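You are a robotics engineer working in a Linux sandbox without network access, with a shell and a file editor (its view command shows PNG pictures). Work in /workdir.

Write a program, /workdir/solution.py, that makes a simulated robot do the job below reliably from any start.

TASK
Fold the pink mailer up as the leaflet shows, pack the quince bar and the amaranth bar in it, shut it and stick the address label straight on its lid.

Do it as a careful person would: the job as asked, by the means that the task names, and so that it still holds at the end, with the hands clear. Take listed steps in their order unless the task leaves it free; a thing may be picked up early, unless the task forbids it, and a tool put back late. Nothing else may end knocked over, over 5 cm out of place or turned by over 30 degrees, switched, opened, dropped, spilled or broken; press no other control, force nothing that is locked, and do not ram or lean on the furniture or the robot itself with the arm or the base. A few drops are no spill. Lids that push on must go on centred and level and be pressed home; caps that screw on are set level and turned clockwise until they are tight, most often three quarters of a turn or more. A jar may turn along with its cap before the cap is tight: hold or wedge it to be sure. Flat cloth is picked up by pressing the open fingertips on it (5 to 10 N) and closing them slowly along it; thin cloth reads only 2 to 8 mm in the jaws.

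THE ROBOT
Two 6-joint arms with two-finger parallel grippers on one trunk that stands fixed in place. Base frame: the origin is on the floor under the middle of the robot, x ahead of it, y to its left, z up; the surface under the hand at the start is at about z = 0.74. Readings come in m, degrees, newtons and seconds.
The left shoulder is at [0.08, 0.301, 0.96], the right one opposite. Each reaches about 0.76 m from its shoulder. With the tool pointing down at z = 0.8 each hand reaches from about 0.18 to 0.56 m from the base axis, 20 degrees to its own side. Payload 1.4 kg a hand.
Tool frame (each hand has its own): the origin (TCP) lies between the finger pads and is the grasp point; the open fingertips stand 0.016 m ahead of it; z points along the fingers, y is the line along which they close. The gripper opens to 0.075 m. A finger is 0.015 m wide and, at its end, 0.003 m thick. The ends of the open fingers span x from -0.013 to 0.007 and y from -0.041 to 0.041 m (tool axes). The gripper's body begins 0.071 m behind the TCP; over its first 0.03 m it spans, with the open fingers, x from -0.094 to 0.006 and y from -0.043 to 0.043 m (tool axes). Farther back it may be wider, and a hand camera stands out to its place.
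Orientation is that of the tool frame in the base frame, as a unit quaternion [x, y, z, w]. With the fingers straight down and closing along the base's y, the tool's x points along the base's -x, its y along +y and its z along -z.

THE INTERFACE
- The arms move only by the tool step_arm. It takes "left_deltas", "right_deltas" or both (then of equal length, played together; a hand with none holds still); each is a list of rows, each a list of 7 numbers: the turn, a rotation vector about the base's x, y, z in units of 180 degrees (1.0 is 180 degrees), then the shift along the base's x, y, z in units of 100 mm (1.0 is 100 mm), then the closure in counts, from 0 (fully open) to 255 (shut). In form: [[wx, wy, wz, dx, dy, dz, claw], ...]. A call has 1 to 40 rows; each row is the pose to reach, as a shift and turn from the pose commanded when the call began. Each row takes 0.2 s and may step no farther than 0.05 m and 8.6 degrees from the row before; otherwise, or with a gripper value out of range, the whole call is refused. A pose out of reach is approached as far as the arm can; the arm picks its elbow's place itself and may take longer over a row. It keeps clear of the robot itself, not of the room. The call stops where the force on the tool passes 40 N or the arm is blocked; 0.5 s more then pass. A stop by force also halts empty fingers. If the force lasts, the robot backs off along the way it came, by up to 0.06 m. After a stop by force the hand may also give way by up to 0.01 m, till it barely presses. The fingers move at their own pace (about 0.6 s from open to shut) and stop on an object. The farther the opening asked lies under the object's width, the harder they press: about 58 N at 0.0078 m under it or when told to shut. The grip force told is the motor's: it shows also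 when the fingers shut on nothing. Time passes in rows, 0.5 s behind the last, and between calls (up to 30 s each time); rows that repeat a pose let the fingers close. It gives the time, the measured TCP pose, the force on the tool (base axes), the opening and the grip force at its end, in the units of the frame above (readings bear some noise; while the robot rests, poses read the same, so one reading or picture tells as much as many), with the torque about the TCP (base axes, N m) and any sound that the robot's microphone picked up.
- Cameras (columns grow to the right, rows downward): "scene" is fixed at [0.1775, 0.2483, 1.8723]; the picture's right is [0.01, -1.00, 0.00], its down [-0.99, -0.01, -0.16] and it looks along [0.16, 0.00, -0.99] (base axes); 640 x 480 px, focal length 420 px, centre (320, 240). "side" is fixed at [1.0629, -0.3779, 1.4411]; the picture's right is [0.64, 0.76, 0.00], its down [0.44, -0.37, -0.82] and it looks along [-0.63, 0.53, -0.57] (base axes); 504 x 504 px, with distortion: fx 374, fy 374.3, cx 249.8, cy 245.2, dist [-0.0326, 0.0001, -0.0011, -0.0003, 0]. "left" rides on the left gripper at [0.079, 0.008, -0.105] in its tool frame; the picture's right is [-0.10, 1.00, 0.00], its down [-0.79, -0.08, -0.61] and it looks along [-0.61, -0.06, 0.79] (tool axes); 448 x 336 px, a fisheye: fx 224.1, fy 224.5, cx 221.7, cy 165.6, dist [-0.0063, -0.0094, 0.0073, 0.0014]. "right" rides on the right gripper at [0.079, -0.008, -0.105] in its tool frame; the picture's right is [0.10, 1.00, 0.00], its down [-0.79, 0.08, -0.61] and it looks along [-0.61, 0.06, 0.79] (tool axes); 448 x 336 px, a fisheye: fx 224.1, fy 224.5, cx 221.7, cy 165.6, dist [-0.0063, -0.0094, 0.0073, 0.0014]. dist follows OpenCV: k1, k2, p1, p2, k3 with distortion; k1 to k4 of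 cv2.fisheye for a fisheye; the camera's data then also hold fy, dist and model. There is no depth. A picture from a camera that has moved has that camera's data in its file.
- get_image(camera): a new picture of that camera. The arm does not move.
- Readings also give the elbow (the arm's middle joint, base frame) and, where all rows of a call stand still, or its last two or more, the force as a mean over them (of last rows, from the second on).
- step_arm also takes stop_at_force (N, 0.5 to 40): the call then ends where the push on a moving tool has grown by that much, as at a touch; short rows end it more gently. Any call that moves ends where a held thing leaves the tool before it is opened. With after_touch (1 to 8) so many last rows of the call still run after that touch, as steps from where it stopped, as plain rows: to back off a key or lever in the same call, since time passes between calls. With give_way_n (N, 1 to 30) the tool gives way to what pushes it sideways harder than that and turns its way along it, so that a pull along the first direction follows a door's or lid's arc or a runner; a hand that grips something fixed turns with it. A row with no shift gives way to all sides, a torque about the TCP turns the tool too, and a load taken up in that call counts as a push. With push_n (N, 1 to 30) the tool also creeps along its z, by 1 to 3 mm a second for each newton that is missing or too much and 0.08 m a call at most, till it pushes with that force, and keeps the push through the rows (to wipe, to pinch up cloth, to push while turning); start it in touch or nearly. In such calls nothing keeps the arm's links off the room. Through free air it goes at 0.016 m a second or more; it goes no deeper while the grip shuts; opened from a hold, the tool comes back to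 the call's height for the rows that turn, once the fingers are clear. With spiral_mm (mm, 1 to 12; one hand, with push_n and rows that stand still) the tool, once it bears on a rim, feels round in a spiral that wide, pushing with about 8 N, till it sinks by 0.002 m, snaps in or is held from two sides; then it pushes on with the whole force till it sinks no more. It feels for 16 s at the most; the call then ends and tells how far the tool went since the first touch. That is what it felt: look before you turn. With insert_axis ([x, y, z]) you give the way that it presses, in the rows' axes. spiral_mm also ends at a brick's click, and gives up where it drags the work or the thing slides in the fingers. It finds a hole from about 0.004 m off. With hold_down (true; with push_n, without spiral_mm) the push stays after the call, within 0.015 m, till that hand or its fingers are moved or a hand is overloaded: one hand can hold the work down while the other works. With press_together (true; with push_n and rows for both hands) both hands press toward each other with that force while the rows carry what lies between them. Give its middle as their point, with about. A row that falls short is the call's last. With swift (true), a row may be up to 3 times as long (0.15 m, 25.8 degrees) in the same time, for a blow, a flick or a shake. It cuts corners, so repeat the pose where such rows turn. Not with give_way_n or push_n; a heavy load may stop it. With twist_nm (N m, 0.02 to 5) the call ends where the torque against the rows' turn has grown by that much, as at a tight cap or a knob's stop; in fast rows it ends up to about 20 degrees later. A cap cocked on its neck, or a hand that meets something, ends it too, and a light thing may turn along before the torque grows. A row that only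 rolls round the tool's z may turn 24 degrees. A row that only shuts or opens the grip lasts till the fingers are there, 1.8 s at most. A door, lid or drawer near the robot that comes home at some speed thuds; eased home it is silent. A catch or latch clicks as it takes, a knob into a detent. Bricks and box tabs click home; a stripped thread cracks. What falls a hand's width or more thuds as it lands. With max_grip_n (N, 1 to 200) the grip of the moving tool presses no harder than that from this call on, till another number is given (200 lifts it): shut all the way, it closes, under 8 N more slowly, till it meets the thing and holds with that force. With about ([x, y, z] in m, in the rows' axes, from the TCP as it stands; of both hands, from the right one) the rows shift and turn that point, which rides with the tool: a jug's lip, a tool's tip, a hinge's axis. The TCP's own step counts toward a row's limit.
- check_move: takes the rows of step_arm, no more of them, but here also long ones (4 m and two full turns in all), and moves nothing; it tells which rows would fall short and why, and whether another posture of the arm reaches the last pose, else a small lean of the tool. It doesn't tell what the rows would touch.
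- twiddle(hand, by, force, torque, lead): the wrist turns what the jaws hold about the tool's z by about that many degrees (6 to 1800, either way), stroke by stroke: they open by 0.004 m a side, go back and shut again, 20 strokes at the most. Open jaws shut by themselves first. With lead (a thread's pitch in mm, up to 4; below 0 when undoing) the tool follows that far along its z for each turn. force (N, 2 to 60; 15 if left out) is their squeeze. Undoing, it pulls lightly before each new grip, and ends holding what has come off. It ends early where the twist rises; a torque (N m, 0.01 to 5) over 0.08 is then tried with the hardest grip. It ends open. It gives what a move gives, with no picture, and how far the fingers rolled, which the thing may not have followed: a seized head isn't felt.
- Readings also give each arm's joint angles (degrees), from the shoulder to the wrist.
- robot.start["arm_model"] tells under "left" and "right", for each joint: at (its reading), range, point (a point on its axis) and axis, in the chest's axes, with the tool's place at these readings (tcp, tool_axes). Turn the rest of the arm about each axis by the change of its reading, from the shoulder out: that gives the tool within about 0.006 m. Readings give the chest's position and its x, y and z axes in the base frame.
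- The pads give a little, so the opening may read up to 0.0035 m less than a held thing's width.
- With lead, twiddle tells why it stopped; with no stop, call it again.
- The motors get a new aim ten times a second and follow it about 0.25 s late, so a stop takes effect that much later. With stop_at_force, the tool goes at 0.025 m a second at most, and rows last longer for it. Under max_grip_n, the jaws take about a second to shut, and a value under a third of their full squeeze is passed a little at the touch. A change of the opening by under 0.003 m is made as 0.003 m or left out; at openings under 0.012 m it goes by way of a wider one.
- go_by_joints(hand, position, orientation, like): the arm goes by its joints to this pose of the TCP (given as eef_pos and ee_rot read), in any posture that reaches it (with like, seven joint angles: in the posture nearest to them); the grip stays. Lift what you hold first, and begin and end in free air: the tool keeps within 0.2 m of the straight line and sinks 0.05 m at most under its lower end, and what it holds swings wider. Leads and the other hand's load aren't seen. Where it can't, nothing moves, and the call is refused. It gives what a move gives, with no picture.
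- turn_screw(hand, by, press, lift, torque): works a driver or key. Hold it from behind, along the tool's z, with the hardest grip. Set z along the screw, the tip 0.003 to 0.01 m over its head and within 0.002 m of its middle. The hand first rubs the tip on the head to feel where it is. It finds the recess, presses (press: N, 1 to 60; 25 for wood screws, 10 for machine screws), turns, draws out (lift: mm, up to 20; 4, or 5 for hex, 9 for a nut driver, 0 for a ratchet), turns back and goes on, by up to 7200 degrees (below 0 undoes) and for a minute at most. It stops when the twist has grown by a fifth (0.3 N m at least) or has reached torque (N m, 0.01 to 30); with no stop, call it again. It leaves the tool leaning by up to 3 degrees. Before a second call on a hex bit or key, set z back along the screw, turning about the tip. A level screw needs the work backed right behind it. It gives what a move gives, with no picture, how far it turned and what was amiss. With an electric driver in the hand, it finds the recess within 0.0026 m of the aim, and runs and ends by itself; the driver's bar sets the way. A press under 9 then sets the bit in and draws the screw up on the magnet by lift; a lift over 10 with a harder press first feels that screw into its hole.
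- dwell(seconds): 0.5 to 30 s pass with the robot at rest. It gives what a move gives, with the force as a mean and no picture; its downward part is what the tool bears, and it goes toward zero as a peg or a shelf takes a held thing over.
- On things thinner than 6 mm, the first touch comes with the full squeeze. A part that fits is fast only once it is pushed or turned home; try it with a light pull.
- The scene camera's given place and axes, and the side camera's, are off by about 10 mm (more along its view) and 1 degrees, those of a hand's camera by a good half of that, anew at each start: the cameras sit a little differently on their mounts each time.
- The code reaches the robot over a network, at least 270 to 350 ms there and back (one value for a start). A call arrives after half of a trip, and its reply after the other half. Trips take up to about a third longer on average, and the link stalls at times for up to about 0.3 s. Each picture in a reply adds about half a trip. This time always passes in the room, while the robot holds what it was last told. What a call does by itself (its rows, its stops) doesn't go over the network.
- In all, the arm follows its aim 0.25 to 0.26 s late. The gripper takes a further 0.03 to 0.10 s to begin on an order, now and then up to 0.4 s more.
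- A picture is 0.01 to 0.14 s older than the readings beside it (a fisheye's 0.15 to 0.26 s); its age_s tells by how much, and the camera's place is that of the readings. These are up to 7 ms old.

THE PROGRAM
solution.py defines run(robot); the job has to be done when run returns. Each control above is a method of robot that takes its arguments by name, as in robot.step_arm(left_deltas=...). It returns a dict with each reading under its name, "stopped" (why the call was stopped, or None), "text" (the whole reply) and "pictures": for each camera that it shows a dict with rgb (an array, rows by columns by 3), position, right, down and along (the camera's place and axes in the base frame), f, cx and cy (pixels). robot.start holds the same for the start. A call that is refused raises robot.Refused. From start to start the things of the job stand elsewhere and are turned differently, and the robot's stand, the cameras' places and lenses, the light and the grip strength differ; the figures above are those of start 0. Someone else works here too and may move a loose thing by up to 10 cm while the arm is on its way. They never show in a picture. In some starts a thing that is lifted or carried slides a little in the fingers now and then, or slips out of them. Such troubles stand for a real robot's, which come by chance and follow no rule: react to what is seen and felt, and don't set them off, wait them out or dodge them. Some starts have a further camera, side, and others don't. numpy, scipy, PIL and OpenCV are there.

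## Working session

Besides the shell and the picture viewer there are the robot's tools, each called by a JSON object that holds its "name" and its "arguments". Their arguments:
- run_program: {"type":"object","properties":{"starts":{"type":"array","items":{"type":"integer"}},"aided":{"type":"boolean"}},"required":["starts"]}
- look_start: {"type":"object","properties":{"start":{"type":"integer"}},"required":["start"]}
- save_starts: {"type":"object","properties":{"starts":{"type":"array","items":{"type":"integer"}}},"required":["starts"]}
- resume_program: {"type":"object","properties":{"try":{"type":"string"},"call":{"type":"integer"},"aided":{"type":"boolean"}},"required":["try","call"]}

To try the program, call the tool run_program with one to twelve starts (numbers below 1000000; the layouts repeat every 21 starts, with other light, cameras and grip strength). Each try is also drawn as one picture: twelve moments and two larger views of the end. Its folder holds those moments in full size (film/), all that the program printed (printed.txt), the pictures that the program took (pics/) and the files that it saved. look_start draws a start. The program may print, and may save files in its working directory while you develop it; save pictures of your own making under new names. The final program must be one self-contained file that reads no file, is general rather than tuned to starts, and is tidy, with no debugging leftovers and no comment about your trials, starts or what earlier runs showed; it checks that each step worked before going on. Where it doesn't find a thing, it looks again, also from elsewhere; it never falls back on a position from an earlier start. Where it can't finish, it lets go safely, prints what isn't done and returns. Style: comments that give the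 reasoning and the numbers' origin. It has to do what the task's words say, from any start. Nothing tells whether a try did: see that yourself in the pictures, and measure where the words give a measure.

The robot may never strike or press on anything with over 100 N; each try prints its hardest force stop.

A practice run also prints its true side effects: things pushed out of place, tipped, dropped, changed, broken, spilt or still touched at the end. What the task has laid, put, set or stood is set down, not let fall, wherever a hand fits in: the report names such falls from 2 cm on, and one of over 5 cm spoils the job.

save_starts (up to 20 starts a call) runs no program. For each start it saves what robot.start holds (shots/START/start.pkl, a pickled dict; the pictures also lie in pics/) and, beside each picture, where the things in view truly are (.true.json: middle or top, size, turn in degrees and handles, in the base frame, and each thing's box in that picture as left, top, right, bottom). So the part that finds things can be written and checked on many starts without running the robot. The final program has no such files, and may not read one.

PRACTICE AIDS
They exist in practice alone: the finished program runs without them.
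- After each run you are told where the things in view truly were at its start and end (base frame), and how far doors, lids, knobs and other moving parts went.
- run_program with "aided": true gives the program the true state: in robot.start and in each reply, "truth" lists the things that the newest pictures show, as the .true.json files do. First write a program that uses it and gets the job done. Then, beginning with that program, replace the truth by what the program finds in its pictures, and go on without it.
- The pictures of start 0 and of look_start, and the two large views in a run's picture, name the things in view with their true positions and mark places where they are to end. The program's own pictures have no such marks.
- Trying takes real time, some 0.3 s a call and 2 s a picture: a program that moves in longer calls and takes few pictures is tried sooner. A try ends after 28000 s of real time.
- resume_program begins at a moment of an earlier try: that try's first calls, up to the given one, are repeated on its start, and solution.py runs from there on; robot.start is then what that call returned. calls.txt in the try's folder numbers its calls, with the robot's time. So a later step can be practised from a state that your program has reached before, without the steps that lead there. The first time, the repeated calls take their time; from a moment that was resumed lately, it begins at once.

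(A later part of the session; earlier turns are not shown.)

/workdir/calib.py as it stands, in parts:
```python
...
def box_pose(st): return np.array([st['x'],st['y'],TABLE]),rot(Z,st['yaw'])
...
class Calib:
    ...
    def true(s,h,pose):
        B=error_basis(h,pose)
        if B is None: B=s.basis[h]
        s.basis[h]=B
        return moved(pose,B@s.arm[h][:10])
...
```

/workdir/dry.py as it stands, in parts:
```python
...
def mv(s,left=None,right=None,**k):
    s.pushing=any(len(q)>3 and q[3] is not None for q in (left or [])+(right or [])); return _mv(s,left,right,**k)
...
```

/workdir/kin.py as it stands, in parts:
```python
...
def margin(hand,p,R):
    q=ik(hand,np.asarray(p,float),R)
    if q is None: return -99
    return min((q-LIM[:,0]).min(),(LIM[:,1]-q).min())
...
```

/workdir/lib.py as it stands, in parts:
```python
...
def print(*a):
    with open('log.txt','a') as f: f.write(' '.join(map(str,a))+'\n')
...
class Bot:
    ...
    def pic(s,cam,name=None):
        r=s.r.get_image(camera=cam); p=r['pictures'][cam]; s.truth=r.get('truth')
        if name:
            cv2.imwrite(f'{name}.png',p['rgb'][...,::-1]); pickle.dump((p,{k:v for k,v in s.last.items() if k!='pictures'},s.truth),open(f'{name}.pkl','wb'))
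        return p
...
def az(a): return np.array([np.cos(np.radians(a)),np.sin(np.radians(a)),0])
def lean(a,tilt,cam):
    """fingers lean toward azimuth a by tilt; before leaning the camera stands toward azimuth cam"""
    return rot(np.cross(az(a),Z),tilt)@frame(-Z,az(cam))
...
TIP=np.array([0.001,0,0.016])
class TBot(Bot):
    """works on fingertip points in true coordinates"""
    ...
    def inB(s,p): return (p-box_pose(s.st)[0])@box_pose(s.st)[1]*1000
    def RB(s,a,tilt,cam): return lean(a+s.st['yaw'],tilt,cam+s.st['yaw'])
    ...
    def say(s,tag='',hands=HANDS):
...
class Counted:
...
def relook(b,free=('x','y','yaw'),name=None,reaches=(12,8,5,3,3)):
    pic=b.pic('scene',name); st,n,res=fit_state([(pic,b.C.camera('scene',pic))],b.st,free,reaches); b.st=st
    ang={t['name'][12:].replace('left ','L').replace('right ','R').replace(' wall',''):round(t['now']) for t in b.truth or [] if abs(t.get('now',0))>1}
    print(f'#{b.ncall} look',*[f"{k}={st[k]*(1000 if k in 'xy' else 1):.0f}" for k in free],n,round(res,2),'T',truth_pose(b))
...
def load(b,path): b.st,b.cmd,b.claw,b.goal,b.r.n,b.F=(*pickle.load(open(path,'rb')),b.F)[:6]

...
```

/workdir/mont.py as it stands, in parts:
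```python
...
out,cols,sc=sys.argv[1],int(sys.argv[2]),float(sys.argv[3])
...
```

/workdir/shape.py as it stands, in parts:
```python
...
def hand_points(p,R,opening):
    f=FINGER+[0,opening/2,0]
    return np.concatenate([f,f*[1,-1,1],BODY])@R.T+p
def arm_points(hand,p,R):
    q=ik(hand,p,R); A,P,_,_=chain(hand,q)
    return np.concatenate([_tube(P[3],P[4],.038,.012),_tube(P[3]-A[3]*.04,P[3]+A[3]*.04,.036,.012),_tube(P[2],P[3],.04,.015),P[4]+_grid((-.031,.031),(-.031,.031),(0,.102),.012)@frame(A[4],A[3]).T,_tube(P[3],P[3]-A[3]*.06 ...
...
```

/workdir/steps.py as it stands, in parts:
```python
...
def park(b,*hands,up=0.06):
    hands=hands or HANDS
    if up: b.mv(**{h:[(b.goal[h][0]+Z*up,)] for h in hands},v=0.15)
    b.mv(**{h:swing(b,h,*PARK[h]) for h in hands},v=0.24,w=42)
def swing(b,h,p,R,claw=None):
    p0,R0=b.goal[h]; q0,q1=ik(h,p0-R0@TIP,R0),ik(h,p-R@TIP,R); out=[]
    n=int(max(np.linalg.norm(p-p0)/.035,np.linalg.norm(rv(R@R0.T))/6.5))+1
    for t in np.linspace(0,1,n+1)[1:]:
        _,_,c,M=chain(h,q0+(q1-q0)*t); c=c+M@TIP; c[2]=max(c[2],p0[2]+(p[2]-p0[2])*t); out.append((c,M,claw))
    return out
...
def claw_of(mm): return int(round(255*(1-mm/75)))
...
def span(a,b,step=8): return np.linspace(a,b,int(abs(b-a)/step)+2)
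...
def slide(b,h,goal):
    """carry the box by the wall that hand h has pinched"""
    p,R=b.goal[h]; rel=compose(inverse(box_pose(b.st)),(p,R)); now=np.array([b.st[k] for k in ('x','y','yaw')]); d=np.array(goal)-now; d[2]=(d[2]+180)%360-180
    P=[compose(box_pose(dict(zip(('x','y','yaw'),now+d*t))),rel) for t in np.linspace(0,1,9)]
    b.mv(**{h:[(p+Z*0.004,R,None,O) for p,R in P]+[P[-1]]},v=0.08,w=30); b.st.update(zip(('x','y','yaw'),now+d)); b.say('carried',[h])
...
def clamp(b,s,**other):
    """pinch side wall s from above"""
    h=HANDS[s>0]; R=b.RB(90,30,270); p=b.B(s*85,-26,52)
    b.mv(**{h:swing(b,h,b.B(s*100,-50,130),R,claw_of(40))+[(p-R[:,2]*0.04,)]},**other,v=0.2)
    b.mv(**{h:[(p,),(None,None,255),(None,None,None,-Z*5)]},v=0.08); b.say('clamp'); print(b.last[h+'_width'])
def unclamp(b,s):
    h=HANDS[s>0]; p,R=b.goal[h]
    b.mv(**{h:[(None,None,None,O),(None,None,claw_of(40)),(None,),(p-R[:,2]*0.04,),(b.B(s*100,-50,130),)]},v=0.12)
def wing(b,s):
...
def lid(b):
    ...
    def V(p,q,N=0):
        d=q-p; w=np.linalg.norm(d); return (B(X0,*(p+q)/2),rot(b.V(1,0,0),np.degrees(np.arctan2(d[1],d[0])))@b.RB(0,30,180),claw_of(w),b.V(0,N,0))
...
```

```bash
cd /workdir; cat kin.py shape.py cam.py; cat > tmp/lab.py <<'E'
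import sys,json; sys.path.insert(0,'/workdir')
from steps import *
import builtins
for k in range(21):
    T=json.load(open(f'shots/{k}/pics/000_scene.true.json')); T=T if isinstance(T,list) else T.get('things',T)
    L=[t for t in T if 'label' in t['name']]
    builtins.print(k,[(t['name'],t.get('centre'),t.get('yaw')) for t in L])
builtins.print(L)
E
python tmp/lab.py
```

```text
import numpy as np
from scipy.spatial.transform import Rotation as Rot
SIDE={'left':1.0,'right':-1.0}
def unit(v):
    v=np.asarray(v,float); return v/np.linalg.norm(v)
def rot(axis,deg):
    return Rot.from_rotvec(unit(axis)*np.radians(deg)).as_matrix()
X,Y,Z=np.eye(3)
def frame(z,x):
    z=unit(z); x=np.asarray(x,float); x=unit(x-z*(x@z))
    return np.column_stack([x,np.cross(z,x),z])
def ik(hand,p,R):
    """returns (yaw, shoulder, elbow, pitch, wristyaw, roll) deg in own convention, margin"""
    base=np.array([0.06,0.3*SIDE[hand],0.96])
    W=p-0.1663*R[:,2]-0.044*R[:,0]-base
    a=np.arctan2(W[1],W[0]); e=np.array([np.cos(a),np.sin(a),0]); n=np.cross(Z,e)
    z=R[:,2]
    q5=np.arcsin(np.clip(z@n,-1,1))
    ph=np.arctan2(-z[2],z@e)     # pitch below horizontal
    if ph<-np.pi/2: ph+=2*np.pi
    d=np.cos(ph)*e-np.sin(ph)*Z
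    P=W-0.074*d-0.02*e
    r,h=P@e,P[2]
    L1,L2=0.264,np.hypot(0.245,0.06)
    D=np.hypot(r,h)
    c=(L1**2+L2**2-D*D)/(2*L1*L2)
    if abs(c)>1: return None
    inner=np.arccos(c)
    b=np.arccos((L1**2+D*D-L2**2)/(2*L1*D))
    q2=np.pi/2-(np.arctan2(h,r)+b)
    f=q2-np.pi/2+(np.pi-inner)+np.arctan2(0.06,0.245)  # forearm axis pitch
    q3=f-q2+np.pi/2
    q4=ph-f
    x0=np.cross(n,d)
    y0=np.cross(z,x0)
    q6=np.arctan2(R[:,0]@y0,R[:,0]@x0)
    return np.degrees([a,q2,q3,q4,q5,q6])
def chain(hand,q):
    """joint axes, points on them, and the tool's pose for angles q (deg, as ik gives)"""
    p=np.array([0.06,0.3*SIDE[hand],0.96]); R=np.eye(3); A=[];P=[]
    for off,ax,a in (((0,0,0),Z,q[0]),((.02,0,0),Y,q[1]),((0,0,.264),Y,q[2]-90),((.245,0,.06),Y,q[3]),((.074,0,0),Z,q[4]),((0,0,0),X,q[5])):
        p=p+R@off; A.append(R@ax); P.append(p); R=R@rot(ax,a)
    return np.array(A),np.array(P),p+R@[.1663,0,-.044],R@np.column_stack([-Z,Y,X])
LIM=np.array([[-140,140],[-88,118],[2,175],[-88,88],[-88,88],[-118,118]])
def margin(hand,p,R):
    q=ik(hand,np.asarray(p,float),R)
    if q is None: return -99
    return min((q-LIM[:,0]).min(),(LIM[:,1]-q).min())
if __name__=='__main__':
    import pickle
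    for i in (0,5):
        d=pickle.load(open(f'shots/{i}/start.pkl','rb'))
        for h in SIDE:
            print(d[h+'_joint angles'],ik(h,np.array(d[h+'_eef_pos']),Rot.from_quat(d[h+'_ee_rot']).as_matrix()).round(1))
    # reach map left hand, tool down, tilt outward t
    for t in (0,20,40):
      print('tilt',t)
      for x in np.arange(0.7,0.14,-0.05):
        row=[]
        for y in np.arange(0.5,-0.31,-0.05):
            e=unit([x-0.06,y-0.3,0]); z=-Z*np.cos(np.radians(t))+e*np.sin(np.radians(t))
            row.append('%4d'%margin('left',[x,y,0.76],frame(z,-e)))
        print('%.2f'%x,''.join(row))
      print('    ',''.join('%4d'%round(y*100) for y in np.arange(0.5,-0.31,-0.05)))
import numpy as np
from kin import *
def _grid(xr,yr,zr,step):
    ax=[np.linspace(a,b,max(2,int(np.ceil((b-a)/step))+1)) for a,b in (xr,yr,zr)]
    g=np.stack(np.meshgrid(*ax,indexing='ij'),-1); inner=np.zeros(g.shape[:3],bool); inner[1:-1,1:-1,1:-1]=True
    return g[~inner]
def _tube(a,b,r,step):
    a,b=np.array(a,float),np.array(b,float); L=np.linalg.norm(b-a); F=frame(b-a,[.3,.5,.81])
    t=np.linspace(0,2*np.pi,int(2*np.pi*r/step)+1)[:-1]; ring=np.c_[np.cos(t),np.sin(t),0*t]*r@F.T
    return np.concatenate([ring+a+(b-a)*k for k in np.linspace(0,1,int(L/step)+2)])
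def _finger(step):
    P=[]
    for d in np.linspace(0,87,int(87/step)+1):
        for x in np.linspace(-5-0.8*d,7,int((12+.8*d)/step)+2): P+=[(x,0,16-d),(x,3+.25*d,16-d)]
    return np.array(P)/1000
STEP=6
FINGER=_finger(STEP)
BODY=np.concatenate([_grid((-94,6),(-43,43),(-101,-71),STEP*1.5),_grid((-85,-3),(-47,47),(-122,-101),STEP*1.5),_tube((-44,0,-101),(-44,0,-200),35,STEP*1.5),_grid((62,104),(-26,26),(-135,-95),STEP*1.5),_grid((0,62),(-12,12),(-135,-105),STEP*1.5)])/1000
def hand_points(p,R,opening):
    f=FINGER+[0,opening/2,0]
    return np.concatenate([f,f*[1,-1,1],BODY])@R.T+p
def arm_points(hand,p,R):
    q=ik(hand,p,R); A,P,_,_=chain(hand,q)
    return np.concatenate([_tube(P[3],P[4],.038,.012),_tube(P[3]-A[3]*.04,P[3]+A[3]*.04,.036,.012),_tube(P[2],P[3],.04,.015),P[4]+_grid((-.031,.031),(-.031,.031),(0,.102),.012)@frame(A[4],A[3]).T,_tube(P[3],P[3]-A[3]*.065,.036,.012)])
from scipy.spatial import cKDTree
from model import PANELS,panel_poses,TABLE,CARD
import cv2
def _field(poly):
    poly=np.array(poly,float); o=poly.min(0)-100; size=(poly.max(0)-o+100).astype(int)
    m=np.ones(size[::-1],np.uint8); cv2.fillPoly(m,[np.round(poly-o).astype(np.int32)],0)
    return o,cv2.distanceTransform(m,cv2.DIST_L2,5)
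FIELDS={k:_field(v[3]) for k,v in PANELS.items()}
def panel_gaps(P,st):
    """mm from the nearest of the points to each panel"""
    out={}
    for k,(R,t) in panel_poses(st).items():
        q=(P-t)@R*1000; o,D=FIELDS[k]; i=np.clip(np.round(q[:,:2]-o).astype(int),0,np.array(D.shape[::-1])-1)
        out[k]=np.hypot(D[i[:,1],i[:,0]],q[:,2]).min()-1.5
    return out
def gap(A,B): return cKDTree(A).query(B)[0].min()*1000
import numpy as np, cv2
def cam_pose(p):
    R=np.column_stack([p['right'],p['down'],p['along']]); u,_,vt=np.linalg.svd(R)
    return np.array(p['position'],float),u@vt
def project(p,P,pose=None):
    t,R=pose or cam_pose(p); q=(np.asarray(P)-t)@R
    fx=p['f'];fy=p.get('fy',fx)
    if p.get('model')=='fisheye':
        r=np.hypot(q[...,0],q[...,1])+1e-12; th=np.arctan2(r,q[...,2]); k=p['dist'];t2=np.minimum(th,1.4)**2
        s=th*(1+t2*(k[0]+t2*(k[1]+t2*(k[2]+t2*k[3]))))/r
        return np.stack([fx*q[...,0]*s+p['cx'],fy*q[...,1]*s+p['cy']],-1)
    x=q[...,0]/q[...,2];y=q[...,1]/q[...,2]
    if 'dist' in p:
        k1,k2,p1,p2,k3=p['dist'];r2=x*x+y*y;s=1+r2*(k1+r2*(k2+r2*k3))
        x,y=x*s+2*p1*x*y+p2*(r2+2*x*x),y*s+p1*(r2+2*y*y)+2*p2*x*y
    return np.stack([fx*x+p['cx'],fy*y+p['cy']],-1)
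def rectify(p,o,ex,ey,xr,yr,res,pose=None):
    xs=np.arange(xr[0],xr[1],res);ys=np.arange(yr[1],yr[0],-res)
    P=o+xs[None,:,None]*ex+ys[:,None,None]*ey
    uv=project(p,P,pose).astype(np.float32)
    return cv2.remap(p['rgb'],uv[...,0],uv[...,1],cv2.INTER_CUBIC)
0 [('address label', [0.411, -0.248, 0.815], -89.0)]
1 [('address label', [0.471, -0.412, 0.815], -58.0)]
2 [('address label', [0.458, -0.297, 0.815], -123.0)]
3 [('address label', [0.399, -0.388, 0.815], -86.0)]
4 [('address label', [0.48, -0.339, 0.815], -63.0)]
5 [('address label', [0.401, -0.391, 0.815], -105.0), ('label feeder', [0.442, -0.402, 0.777], -105.0)]
6 [('address label', [0.431, -0.378, 0.815], -67.0)]
7 [('address label', [0.377, -0.407, 0.815], -90.0)]
8 [('address label', [0.388, -0.357, 0.815], -79.0), ('label feeder', [0.43, -0.349, 0.777], -79.0)]
9 [('address label', [0.381, -0.34, 0.815], -96.0)]
10 [('address label', [0.314, -0.318, 0.815], -105.0), ('label feeder', [0.355, -0.329, 0.777], -105.0)]
11 [('address label', [0.458, -0.371, 0.815], -104.0)]
12 [('address label', [0.323, -0.26, 0.815], -90.0)]
13 [('address label', [0.418, -0.44, 0.815], -100.0)]
14 [('address label', [0.373, -0.31, 0.815], -90.0)]
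15 [('address label', [0.321, -0.318, 0.815], -84.0), ('label feeder', [0.364, -0.314, 0.777], -84.0)]
16 [('address label', [0.531, -0.43, 0.815], -102.0)]
17 [('address label', [0.459, -0.403, 0.815], -80.0)]
18 [('address label', [0.39, -0.404, 0.815], -126.0)]
19 [('address label', [0.419, -0.313, 0.815], -117.0)]
20 [('address label', [0.467, -0.393, 0.815], -121.0)]
[{'name': 'address label', 'centre': [0.467, -0.393, 0.815], 'size': [0.056, 0.08, 0.0], 'yaw': -121.0, 'tilt': 0, 'foot_top_z': [0.815, 0.816], 'box': [456, 308, 497, 343]}]
```

```bash
cd /workdir; cat >> steps.py <<'E'
def lab(b):
    return [(t['centre'],t['yaw'],t['tilt'],t.get('foot_top_z')) for t in b.last.get('truth') or [] if t['name']=='address label']
def peel(b,c,a,t,g=12,sg=-1):
    e=az(a); R=lean(a,90-t,a+90*sg); z=R[:,2]; u=e*sc(t)[1]+Z*sc(t)[0]; bar=c-e*.016
    def wp(f,w,off=O): return (bar+(-24*sc(f)[0]*e+24*sc(f)[1]*Z+g*z+w/2*u+off)/1000,R,claw_of(w))
    b.mv(right=swing(b,'right',*wp(0,52,-e*22+Z*50))+[wp(0,52,-e*22-Z*6)],v=.2)
    b.mv(right=[wp(0,52,-Z*6),(None,)],v=.04); b.pic('right','p0'); print(lab(b))
    b.mv(right=[wp(f,52) for f in span(0,t*.7,12)]+[(None,)],v=.03); b.pic('right','p1'); print(lab(b))
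    b.mv(right=[wp(t*.7,w) for w in (40,28,16,8,0)]+[(None,)]*2,v=.03); b.pic('right','p2'); print(lab(b),b.last['right_width'])
    b.mv(right=[(b.goal['right'][0]-z*.03,),(None,)],v=.03); b.pic('right','p3'); print(lab(b))
    b.mv(right=[(b.goal['right'][0]-z*.03+Z*.08,),(None,),(None,)],v=.05); b.pic('right','p4'); print(lab(b),b.last['right_width'])
E
cat > solution.py <<'E'
import sys; sys.path.insert(0,'/workdir')
from steps import *
def run(robot):
    b=TBot(Counted(robot),'/workdir/cal_2.pkl'); B=b.B; b.guard=False
    park(b,up=0); c=np.array([.458,-.297,.815]); a=-33
    peel(b,c,a,60); b.pic('scene','p5'); b.say('end')
E
cat mont.py; cat dry.py | head -60
```

```text
import sys,cv2,numpy as np
# usage: mont.py out cols scale files...
out,cols,sc=sys.argv[1],int(sys.argv[2]),float(sys.argv[3])
ims=[]; import os; os.path.exists(out) and os.remove(out)
for f in sys.argv[4:]:
    crop=None
    if '@' in f: f,crop=f.split('@'); crop=list(map(int,crop.split(',')))
    if not os.path.exists(f): continue
    im=cv2.imread(f)
    if crop: im=im[crop[1]:crop[3],crop[0]:crop[2]]
    H=int(336*sc); im=cv2.resize(im,(int(im.shape[1]*H/im.shape[0]),H),interpolation=cv2.INTER_CUBIC)
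    cv2.putText(im,f.split('/')[-1][:-4],(3,14),0,0.5,(0,255,255),1); ims.append(im)
rows=[np.hstack(ims[k:k+cols]) for k in range(0,len(ims),cols)]
W=max(r.shape[1] for r in rows)
cv2.imwrite(out,np.vstack([np.pad(r,((0,0),(0,W-r.shape[1]),(0,0))) for r in rows]))
"""offline run of solution.py with an ideal robot: reports joint margins and hand gaps"""
import sys,os,builtins; sys.path.insert(0,'/workdir'); os.chdir('/workdir/tmp')
import lib; from steps import *
LOW=[];TAGS=[]
class Fake:
    class Refused(Exception): pass
    def __init__(s):
        s.pose={h:(PARK[h][0]-PARK[h][1]@TIP,PARK[h][1]) for h in HANDS}; s.claw={h:0 for h in HANDS}; s.start=s.reply(); s.t=0
    def reply(s):
        d=dict(stopped=None,text='',time=0,heard='click')
        for h in HANDS: d.update({h+'_eef_pos':s.pose[h][0],h+'_ee_rot':Rot.from_matrix(s.pose[h][1]).as_quat(),h+'_width':max(.009,.075*(1-s.claw[h]/255)),h+'_gripper_force':0,h+'_wrist_force':O,h+'_torque':O})
        return d
    def dwell(s,seconds): s.t+=seconds; return s.reply()
    def step_arm(s,**kw):
        p0=dict(s.b.cmd); rows={h:kw[h+'_deltas'] for h in HANDS if h+'_deltas' in kw}; n=len(list(rows.values())[0]); worst=999; s.t+=n*.2+.9
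        s.pose=dict(p0); s.claw=dict(s.b.claw); low={}
        for k in range(n):
            for h,r in rows.items():
                r=np.array(r[k]); s.pose[h]=(p0[h][0]+r[3:6]/10,Rot.from_rotvec(r[:3]*np.pi).as_matrix()@p0[h][1]); s.claw[h]=r[6]
            if k%2==0 or k==n-1:
                T={h:s.b.C.true(h,s.pose[h]) for h in HANDS}
                if any(ik(h,*T[h]) is None for h in HANDS): continue
                C=[np.concatenate([hand_points(*T[h],.075*(1-s.claw[h]/255))[::3],arm_points(h,*T[h])[::3]]) for h in HANDS]
                g=gap(*C)
                for c in C: c=c[c[:,2]<.84]; LOW.append(np.c_[c,np.full(len(c),len(TAGS))])
                for h,c in zip(HANDS,C):
                    if h in rows and ((c[:,0]<.172)&(c[:,2]<.925)).any(): low[h+' slab']=(round(c[c[:,2]<.925,0].min(),3),k,n)
                for h,c in zip(HANDS,C):
                    if h in rows:
                        G=panel_gaps(c[np.linalg.norm(c-T[h][0],axis=1)>(.06 if np.any(s.b.F[h]) or getattr(s.b,'pushing',False) else 0)],s.b.st); m=min(G,key=G.get)
                        if G[m]<low.get(h,(4,))[0] and m!="base" and (c[:,2].min()>TABLE+.012 or np.any(s.b.F[h])): low[h]=(round(G[m]),m,k,n)
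                if g<worst: worst,at=g,k
        if worst<32: lib.print(f'  hands {worst:.0f} mm at row {at}/{n}')
        if low: lib.print('  near',low)
        return s.reply()
fake=Fake()
_init=lib.TBot.__init__
def init(s,*a,**k): _init(s,*a,**k); fake.b=s
lib.TBot.__init__=init; _mv=lib.TBot.mv
def mv(s,left=None,right=None,**k):
    s.pushing=any(len(q)>3 and q[3] is not None for q in (left or [])+(right or [])); return _mv(s,left,right,**k)
lib.TBot.mv=mv
lib.TBot.pic=lambda s,*a,**k:None; lib.TBot.say=lambda s,tag='',*a:(lib.print('-',tag),TAGS.append(tag))
import steps; steps.relook=lambda *a,**k:None; steps.save=lambda *a:None; steps.felt=lambda *a:136; steps.DRY=True
open('log.txt','w').close()
steps.tri=lambda *a:None
import solution; solution.run(fake)
builtins.print(open('log.txt').read().replace('\n- ',' | '),'time',round(fake.t))
pickle.dump((np.concatenate(LOW),TAGS),open('low.pkl','wb'))
```

{"name": "run_program", "arguments": {"starts": [2], "aided": true}}

```text
start 2: the program ran to its end; ended at 23 s after 13 calls; force stops 0; side effects: dulces label is still touched; picture: runs/072_start2/film.png
truly, at the start (base frame, m): pink mailer middle [0.375, -0.019, 0.741], turned -68.0 degrees; quince bar middle [0.354, 0.323, 0.75], turned 17.0 degrees; pink mailer inside top [0.378, -0.018, 0.743], turned -68.0 degrees; amaranth bar middle [0.543, 0.259, 0.749], turned -116.0 degrees; address label middle [0.458, -0.297, 0.815], turned -123.0 degrees; pink mailer front wall middle [0.296, -0.051, 0.741], turned to 0.0 degrees (shut 90.0, open 0.0); pink mailer right front ear middle [0.337, -0.15, 0.741], turned to -0.0 degrees (shut 90.0, open 0.0); pink mailer left inner wall middle [0.301, 0.163, 0.741], turned to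 -0.0 degrees (shut 90.0, open 0.0); pink mailer left wall top middle [0.315, 0.129, 0.741], turned to -0.0 degrees (shut 90.0, open 0.0); pink mailer right outer wall middle [0.421, -0.133, 0.741], turned to -0.0 degrees (shut 90.0, open 0.0); pink mailer left outer wall middle [0.329, 0.094, 0.741], turned to -0.0 degrees (shut 90.0, open 0.0); pink mailer right wall top middle [0.435, -0.167, 0.741], turned to -0.0 degrees (shut 90.0, open 0.0); pink mailer left back ear middle [0.412, 0.112, 0.741], turned to 0.0 degrees (shut 90.0, open 0.0); pink mailer left front ear middle [0.256, 0.049, 0.741], turned to -0.0 degrees (shut 90.0, open 0.0); pink mailer right inner wall middle [0.448, -0.201, 0.741], turned to -0.0 degrees (shut 90.0, open 0.0); pink mailer right back ear middle [0.493, -0.088, 0.741], turned to 0.0 degrees (shut 90.0, open 0.0)
truly, at the end (base frame, m): pink mailer middle [0.375, -0.019, 0.741], turned -68.0 degrees; quince bar middle [0.354, 0.323, 0.75], turned 17.0 degrees; pink mailer inside top [0.378, -0.018, 0.743], turned -68.0 degrees; amaranth bar middle [0.543, 0.259, 0.749], turned -116.0 degrees; address label middle [0.419, -0.273, 0.93], turned -123.0 degrees; label feeder middle [0.494, -0.321, 0.777], turned -123.0 degrees; pink mailer right inner wall middle [0.448, -0.201, 0.741], turned to -0.0 degrees (shut 90.0, open 0.0); pink mailer right wall top middle [0.435, -0.167, 0.741], turned to -0.0 degrees (shut 90.0, open 0.0); pink mailer right outer wall middle [0.421, -0.133, 0.741], turned to -0.0 degrees (shut 90.0, open 0.0); pink mailer right front ear middle [0.337, -0.15, 0.741], turned to -0.0 degrees (shut 90.0, open 0.0); pink mailer right back ear middle [0.493, -0.088, 0.741], turned to 0.0 degrees (shut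 90.0, open 0.0); pink mailer front wall middle [0.296, -0.051, 0.741], turned to 0.0 degrees (shut 90.0, open 0.0); pink mailer right lid wing middle [0.569, -0.05, 0.741], turned to 0.0 degrees (shut 90.0, open 0.0); pink mailer back wall middle [0.454, 0.013, 0.741], turned to -0.0 degrees (shut 90.0, open 0.0); pink mailer lid middle [0.532, 0.044, 0.741], turned to -0.0 degrees (shut 90.0, open 0.0); pink mailer left front ear middle [0.256, 0.049, 0.741], turned to -0.0 degrees (shut 90.0, open 0.0)
truly, parts that move: pink mailer front wall turns from 90 (shut) to 0 (open) degrees: 0 at the start, 0 to 0 on the way, 0 at the end; pink mailer right front ear turns from 90 (shut) to 0 (open) degrees: -0 at the start, -0 to -0 on the way, -0 at the end; pink mailer left inner wall turns from 90 (shut) to 0 (open) degrees: -0 at the start, -0 to -0 on the way, -0 at the end; pink mailer left wall top turns from 90 (shut) to 0 (open) degrees: -0 at the start, -0 to -0 on the way, -0 at the end; pink mailer right outer wall turns from 90 (shut) to 0 (open) degrees: -0 at the start, -0 to -0 on the way, -0 at the end; pink mailer left outer wall turns from 90 (shut) to 0 (open) degrees: -0 at the start, -0 to -0 on the way, -0 at the end; pink mailer right wall top turns from 90 (shut) to 0 (open) degrees: -0 at the start, -0 to -0 on the way, -0 at the end; pink mailer left back ear turns from 90 (shut) to 0 (open) degrees: 0 at the start, 0 to 0 on the way, 0 at the end
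```

```bash
cd /workdir; R=runs/072_start2; cat $R/log.txt; python mont.py tmp/m.png 3 1 $R/p{0,1,2,3,4}.png $R/p5.png@380,200,600,365
```

```text
[([0.458, -0.297, 0.815], -123.0, 0, [0.815, 0.816])]
[([0.46, -0.299, 0.824], -123.0, 0, [0.815, 0.833])]
[([0.464, -0.301, 0.827], -123.0, 0, [0.815, 0.838])] 0.0002
[([0.442, -0.292, 0.837], -123.0, 32, [0.815, 0.86])]
[([0.419, -0.273, 0.93], -123.0, 63, [0.894, 0.966])] 0.0002
#13 end 
```

View /workdir/tmp/m.png

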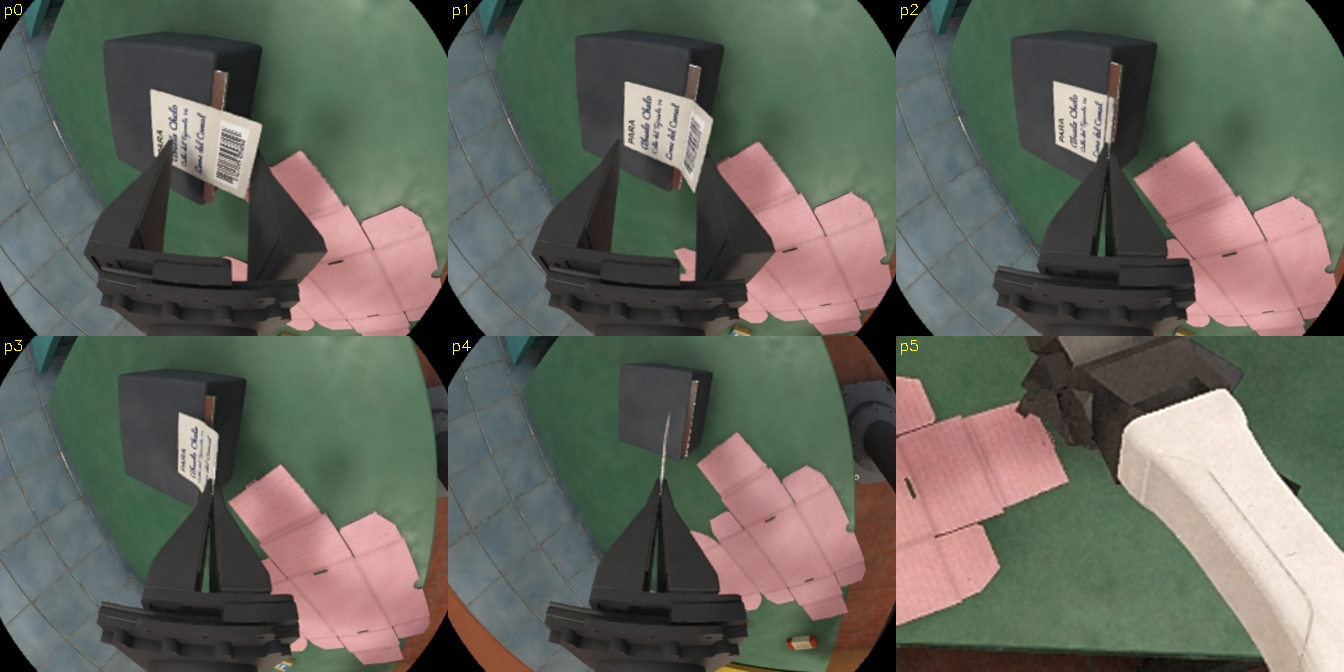

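```bash
cd /workdir; cat > tmp/lab2.py <<'E'
import sys,json; sys.path.insert(0,'/workdir')
from steps import *
from builtins import print
def ok(h,p,R,w=0):
    c=p-R@TIP; m=margin(h,c,R)
    if m<-50: return m,0
    P=np.concatenate([hand_points(c,R,w),arm_points(h,c,R)]); lo=P[P[:,2]<.925]
    return round(m),round(lo[:,0].min()*1000)
for bx,by,yaw in ((.399,.067,-82),(.41,.05,-70),(.43,.05,-60),(.43,.05,-90)):
    st=dict(x=bx,y=by,yaw=yaw); o,M=box_pose(st)
    for sg in (-1,1):
        print((bx,by,yaw),sg,[(t,*ok('right',o+M@[.02,-.028,.075],lean(yaw+90,90-t,yaw+90+90*sg))) for t in (15,25,35,45,55)])
for k in range(21):
    T=json.load(open(f'shots/{k}/pics/000_scene.true.json')); T=T if isinstance(T,list) else T.get('things',T)
    L=[t for t in T if t['name']=='address label'][0]; c=np.array(L['centre']); a=L['yaw']+90; e=az(a); out=[]
    for sg in (-1,1):
        for t in range(30,80,5):
            R=lean(a,90-t,a+90*sg); u=e*sc(t)[1]+Z*sc(t)[0]; z=R[:,2]
            p=c-e*.016+(-24*e+12*z+26*u-e*18-Z*6)/1000; m,x=ok('right',p,R,.052)
            if m>6 and x>172: out.append((sg,t)); break
    print(k,a,out,end=' | ')
E
python tmp/lab2.py; cat runs/070_start2/solution.py; tail -5 runs/070_start2/log.txt
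```

```text
(0.399, 0.067, -82) -1 [(15, 30, 121), (25, 36, 136), (35, 44, 172), (45, 52, 215), (55, 61, 246)]
(0.399, 0.067, -82) 1 [(15, 8, 122), (25, -1, 138), (35, -7, 185), (45, -10, 223), (55, -11, 253)]
(0.41, 0.05, -70) -1 [(15, 16, 127), (25, 39, 139), (35, 48, 187), (45, 55, 225), (55, 59, 251)]
(0.41, 0.05, -70) 1 [(15, 1, 142), (25, 15, 155), (35, 11, 213), (45, 9, 238), (55, 8, 254)]
(0.43, 0.05, -60) -1 [(15, 9, 148), (25, 30, 160), (35, 42, 213), (45, 45, 254), (55, 46, 271)]
(0.43, 0.05, -60) 1 [(15, 1, 178), (25, 23, 192), (35, 23, 244), (45, 22, 256), (55, 21, 271)]
(0.43, 0.05, -90) -1 [(15, 26, 150), (25, 33, 170), (35, 41, 205), (45, 50, 248), (55, 59, 283)]
(0.43, 0.05, -90) 1 [(15, 4, 140), (25, -6, 158), (35, -12, 205), (45, -15, 248), (55, -17, 283)]
0 1.0 [(-1, 35), (1, 45)] | 1 32.0 [(1, 30)] | 2 -33.0 [(-1, 30)] | 3 4.0 [(-1, 45), (1, 40)] | 4 27.0 [(1, 30)] | 5 -15.0 [(-1, 40), (1, 40)] | 6 23.0 [(1, 30)] | 7 0.0 [(-1, 50), (1, 45)] | 8 11.0 [(-1, 50), (1, 40)] | 9 -6.0 [(-1, 50), (1, 50)] | 10 -15.0 [(-1, 65), (1, 70)] | 11 -14.0 [(-1, 30), (1, 35)] | 12 0.0 [(-1, 55), (1, 65)] | 13 -10.0 [(-1, 35), (1, 35)] | 14 0.0 [(-1, 50), (1, 50)] | 15 6.0 [(-1, 65), (1, 55)] | 16 -12.0 [(-1, 30), (1, 30)] | 17 10.0 [(-1, 30), (1, 30)] | 18 -36.0 [(-1, 30), (1, 45)] | 19 -27.0 [(-1, 30)] | 20 -31.0 [(-1, 30), (1, 30)] | import sys; sys.path.insert(0,'/workdir')
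from steps import *
def run(robot):
    b=TBot(Counted(robot),'/workdir/cal_2.pkl'); B=b.B
    load(b,'/workdir/runs/068_start2/189.state'); slide(b,'left',(.395,.07,-81))
    wing(b,1); unclamp(b,-1); b.mv(left=[(B(-200,-40,140),)],right=[(B(200,-40,140),)],v=0.15); clamp(b,1); wing(b,-1); unclamp(b,1); b.say('W')
    lid(b); park(b,up=0); relook(b,name='L'); b.st['x']+=.002; b.say('L')
[-0.4  0.7  3.6]
#229 press l -1,-34,67 e-1,-4,-5 r 131,0,116 lid=92 tuck flap=88 
#230 off l 0,-30,129 r 131,0,117 
#232 look x=395 y=67 yaw=-81 182 0.97 T ([0.399, 0.067], -82.0, 0)
#232 L 
```

```bash
cd /workdir; sed -i "s/; b.pic('right','p[0-3]'); print(lab(b))$//; s/; b.pic('right','p2'); print(lab(b),b.last\['right_width'\])//" steps.py; cat >> steps.py <<'E'
def labB(b):
    return [(b.inB(np.array(c)).round(),round((y-b.st['yaw']+90)%180-90),t,z) for c,y,t,z in lab(b)]
def stick(b,t=45,X0=20,top=71.5):
    B=b.B; R=b.RB(90,90-t,0); RL=b.RB(-20,35,160)
    def wp(f,up=0): return (B(X0,40-53.3*sc(f)[0]-14.7*sc(t)[0],top+53.3*sc(f)[1]+14.7*sc(t)[1]+up),R)
    b.mv(right=swing(b,'right',*wp(t,45))+[wp(t,12),(None,),(None,)],left=swing(b,'left',B(-110,60,170),RL,255),v=.15); b.pic('right','p0'); print(labB(b)); b.say('over')
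    b.mv(right=[wp(t)]+[wp(f) for f in span(t,0,8)]+[(None,)],v=.03); b.pic('right','p1'); print(labB(b)); b.say('laid')
    b.mv(left=[(B(X0-10,28,top+30),),(B(X0,24,top+5),)],v=.1); b.mv(left=[(B(X0,24,top),),(None,None,None,-Z*6),(None,)],v=.02); b.pic('right','p2'); print(labB(b)); b.say('held')
    p=b.goal['right'][0]
    b.mv(right=[(p+Z*.002,None,claw_of(14)),(None,),(p+b.V(0,-.03,0.001),),(None,)],v=.03); b.pic('right','p3'); print(labB(b)); b.say('off')
    b.mv(right=[(B(X0+40,-75,130),),(B(X0+130,-60,150),)],left=[(None,None,None,O),(B(X0,24,top+15),)],v=.1); b.pic('left','p4'); print(labB(b)); b.say('free')
    for y in (0,-18,-32):
        b.mv(left=[(B(X0,y,top+15),),(B(X0,y,top),),(None,None,None,-Z*6),(None,),(None,None,None,O),(B(X0,y,top+15),)],v=.05); print(labB(b))
    b.pic('left','p5'); b.mv(left=[(B(-110,0,170),)],v=.15); park(b,up=0); b.pic('scene','p6'); b.say('end'); print(labB(b))
E
cat > solution.py <<'E'
import sys; sys.path.insert(0,'/workdir')
from steps import *
def run(robot):
    b=TBot(Counted(robot),'/workdir/cal_2.pkl'); B=b.B
    load(b,'/workdir/runs/068_start2/189.state'); slide(b,'left',(.395,.07,-81))
    wing(b,1); unclamp(b,-1); b.mv(left=[(B(-200,-40,140),)],right=[(B(200,-40,140),)],v=0.15); clamp(b,1); wing(b,-1); unclamp(b,1); b.say('W')
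    lid(b); park(b,up=0); relook(b,name='L'); b.st['x']+=.003; b.say('L')
    peel(b,np.array([.458,-.297,.815]),-33,45); b.say('peeled'); stick(b)
E
python dry.py | sed 's/.*| L/L/' | tail -12
```

```text
[] | laid
  near {'left': (2, 'lid', 9, 10)}
[] | held
  hands 29 mm at row 0/9
  near {'right': (4, 'tuck', 4, 9)}
[] | off
[] | free
[]
[]
[] | end
[]
 time 188
```

{"name": "resume_program", "arguments": {"try": "068_start2", "call": 189, "aided": true}}

```text
start 2: the program ran to its end; ended at 748 s after 68 calls; force stops 0; side effects: none; picture: runs/073_start2/film.png
truly, at the start (base frame, m): pink mailer middle [0.375, -0.019, 0.741], turned -68.0 degrees; quince bar middle [0.354, 0.323, 0.75], turned 17.0 degrees; pink mailer inside top [0.378, -0.018, 0.743], turned -68.0 degrees; amaranth bar middle [0.543, 0.259, 0.749], turned -116.0 degrees; address label middle [0.458, -0.297, 0.815], turned -123.0 degrees; pink mailer front wall middle [0.296, -0.051, 0.741], turned to 0.0 degrees (shut 90.0, open 0.0); pink mailer right front ear middle [0.337, -0.15, 0.741], turned to -0.0 degrees (shut 90.0, open 0.0); pink mailer left inner wall middle [0.301, 0.163, 0.741], turned to -0.0 degrees (shut 90.0, open 0.0); pink mailer left wall top middle [0.315, 0.129, 0.741], turned to -0.0 degrees (shut 90.0, open 0.0); pink mailer right outer wall middle [0.421, -0.133, 0.741], turned to -0.0 degrees (shut 90.0, open 0.0); pink mailer left outer wall middle [0.329, 0.094, 0.741], turned to -0.0 degrees (shut 90.0, open 0.0); pink mailer right wall top middle [0.435, -0.167, 0.741], turned to -0.0 degrees (shut 90.0, open 0.0); pink mailer left back ear middle [0.412, 0.112, 0.741], turned to 0.0 degrees (shut 90.0, open 0.0);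 pink mailer left front ear middle [0.256, 0.049, 0.741], turned to -0.0 degrees (shut 90.0, open 0.0); pink mailer right inner wall middle [0.448, -0.201, 0.741], turned to -0.0 degrees (shut 90.0, open 0.0); pink mailer right back ear middle [0.493, -0.088, 0.741], turned to 0.0 degrees (shut 90.0, open 0.0)
truly, at the end (base frame, m): pink mailer middle [0.398, 0.067, 0.741], turned -82.0 degrees; amaranth bar middle [0.394, 0.073, 0.772], turned 98.0 degrees; address label middle [0.402, 0.044, 0.809], turned -81.0 degrees; label feeder middle [0.494, -0.321, 0.777], turned -123.0 degrees; pink mailer left wall top middle [0.385, 0.151, 0.81], turned to 83.3 degrees (shut 90.0, open 0.0); pink mailer left outer wall middle [0.385, 0.154, 0.776], turned to 89.6 degrees (shut 90.0, open 0.0); pink mailer left inner wall middle [0.386, 0.147, 0.777], turned to 96.1 degrees (shut 90.0, open 0.0); pink mailer left lid wing middle [0.388, 0.143, 0.782], turned to 90.7 degrees (shut 90.0, open 0.0)
truly, parts that move: pink mailer front wall turns from 90 (shut) to 0 (open) degrees: 0 at the start, 0 to 91.2 on the way, 89.3 at the end; pink mailer right front ear turns from 90 (shut) to 0 (open) degrees: -0 at the start, -0 to 89.5 on the way, 89.5 at the end; pink mailer left inner wall turns from 90 (shut) to 0 (open) degrees: -0 at the start, -0 to 96.1 on the way, 96.1 at the end; pink mailer left wall top turns from 90 (shut) to 0 (open) degrees: -0 at the start, -0 to 83.3 on the way, 83.3 at the end; pink mailer right outer wall turns from 90 (shut) to 0 (open) degrees: -0 at the start, -0 to 90.3 on the way, 89.6 at the end; pink mailer left outer wall turns from 90 (shut) to 0 (open) degrees: -0 at the start, -0 to 90.3 on the way, 89.6 at the end; pink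 mailer right wall top turns from 90 (shut) to 0 (open) degrees: -0 at the start, -0 to 94.5 on the way, 94.1 at the end; pink mailer left back ear turns from 90 (shut) to 0 (open) degrees: 0 at the start, 0 to 89.5 on the way, 89.5 at the end
```

```bash
cd /workdir; R=runs/073_start2; sed -n '/ L $/,$p' $R/log.txt; python mont.py tmp/m.png 4 .9 $R/p{0,1,2,3,4,5}.png $R/p6.png@230,200,390,320
```

```text
#232 L 
[([0.414, -0.269, 0.924], -123.0, 49, [0.894, 0.954])] 0.0002
#239 peeled 
[(array([ 23.,  12., 114.]), 0, 49, [0.824, 0.885])]
#241 over l -110,60,169 r 23,-9,135 Linner=96 
[(array([24.,  5., 81.]), 0, 8, [0.809, 0.833])]
#243 laid l -110,60,169 r 22,-24,84 Rfear=90 
[(array([24.,  5., 81.]), 0, 8, [0.809, 0.833])]
#246 held l 20,22,71 r 22,-24,84 
[(array([24.,  0., 72.]), 0, 6, [0.809, 0.814])]
#248 off l 20,21,71 r 22,-54,83 
[(array([24.,  0., 69.]), 0, 3, [0.807, 0.811])]
#250 free l 20,23,85 r 153,-61,151 
[(array([24.,  0., 69.]), 0, 3, [0.807, 0.811])]
[(array([24.,  0., 69.]), 0, 3, [0.807, 0.811])]
[(array([24.,  0., 69.]), 0, 3, [0.807, 0.811])]
#257 end 
[(array([24.,  0., 69.]), 0, 3, [0.807, 0.811])]
```

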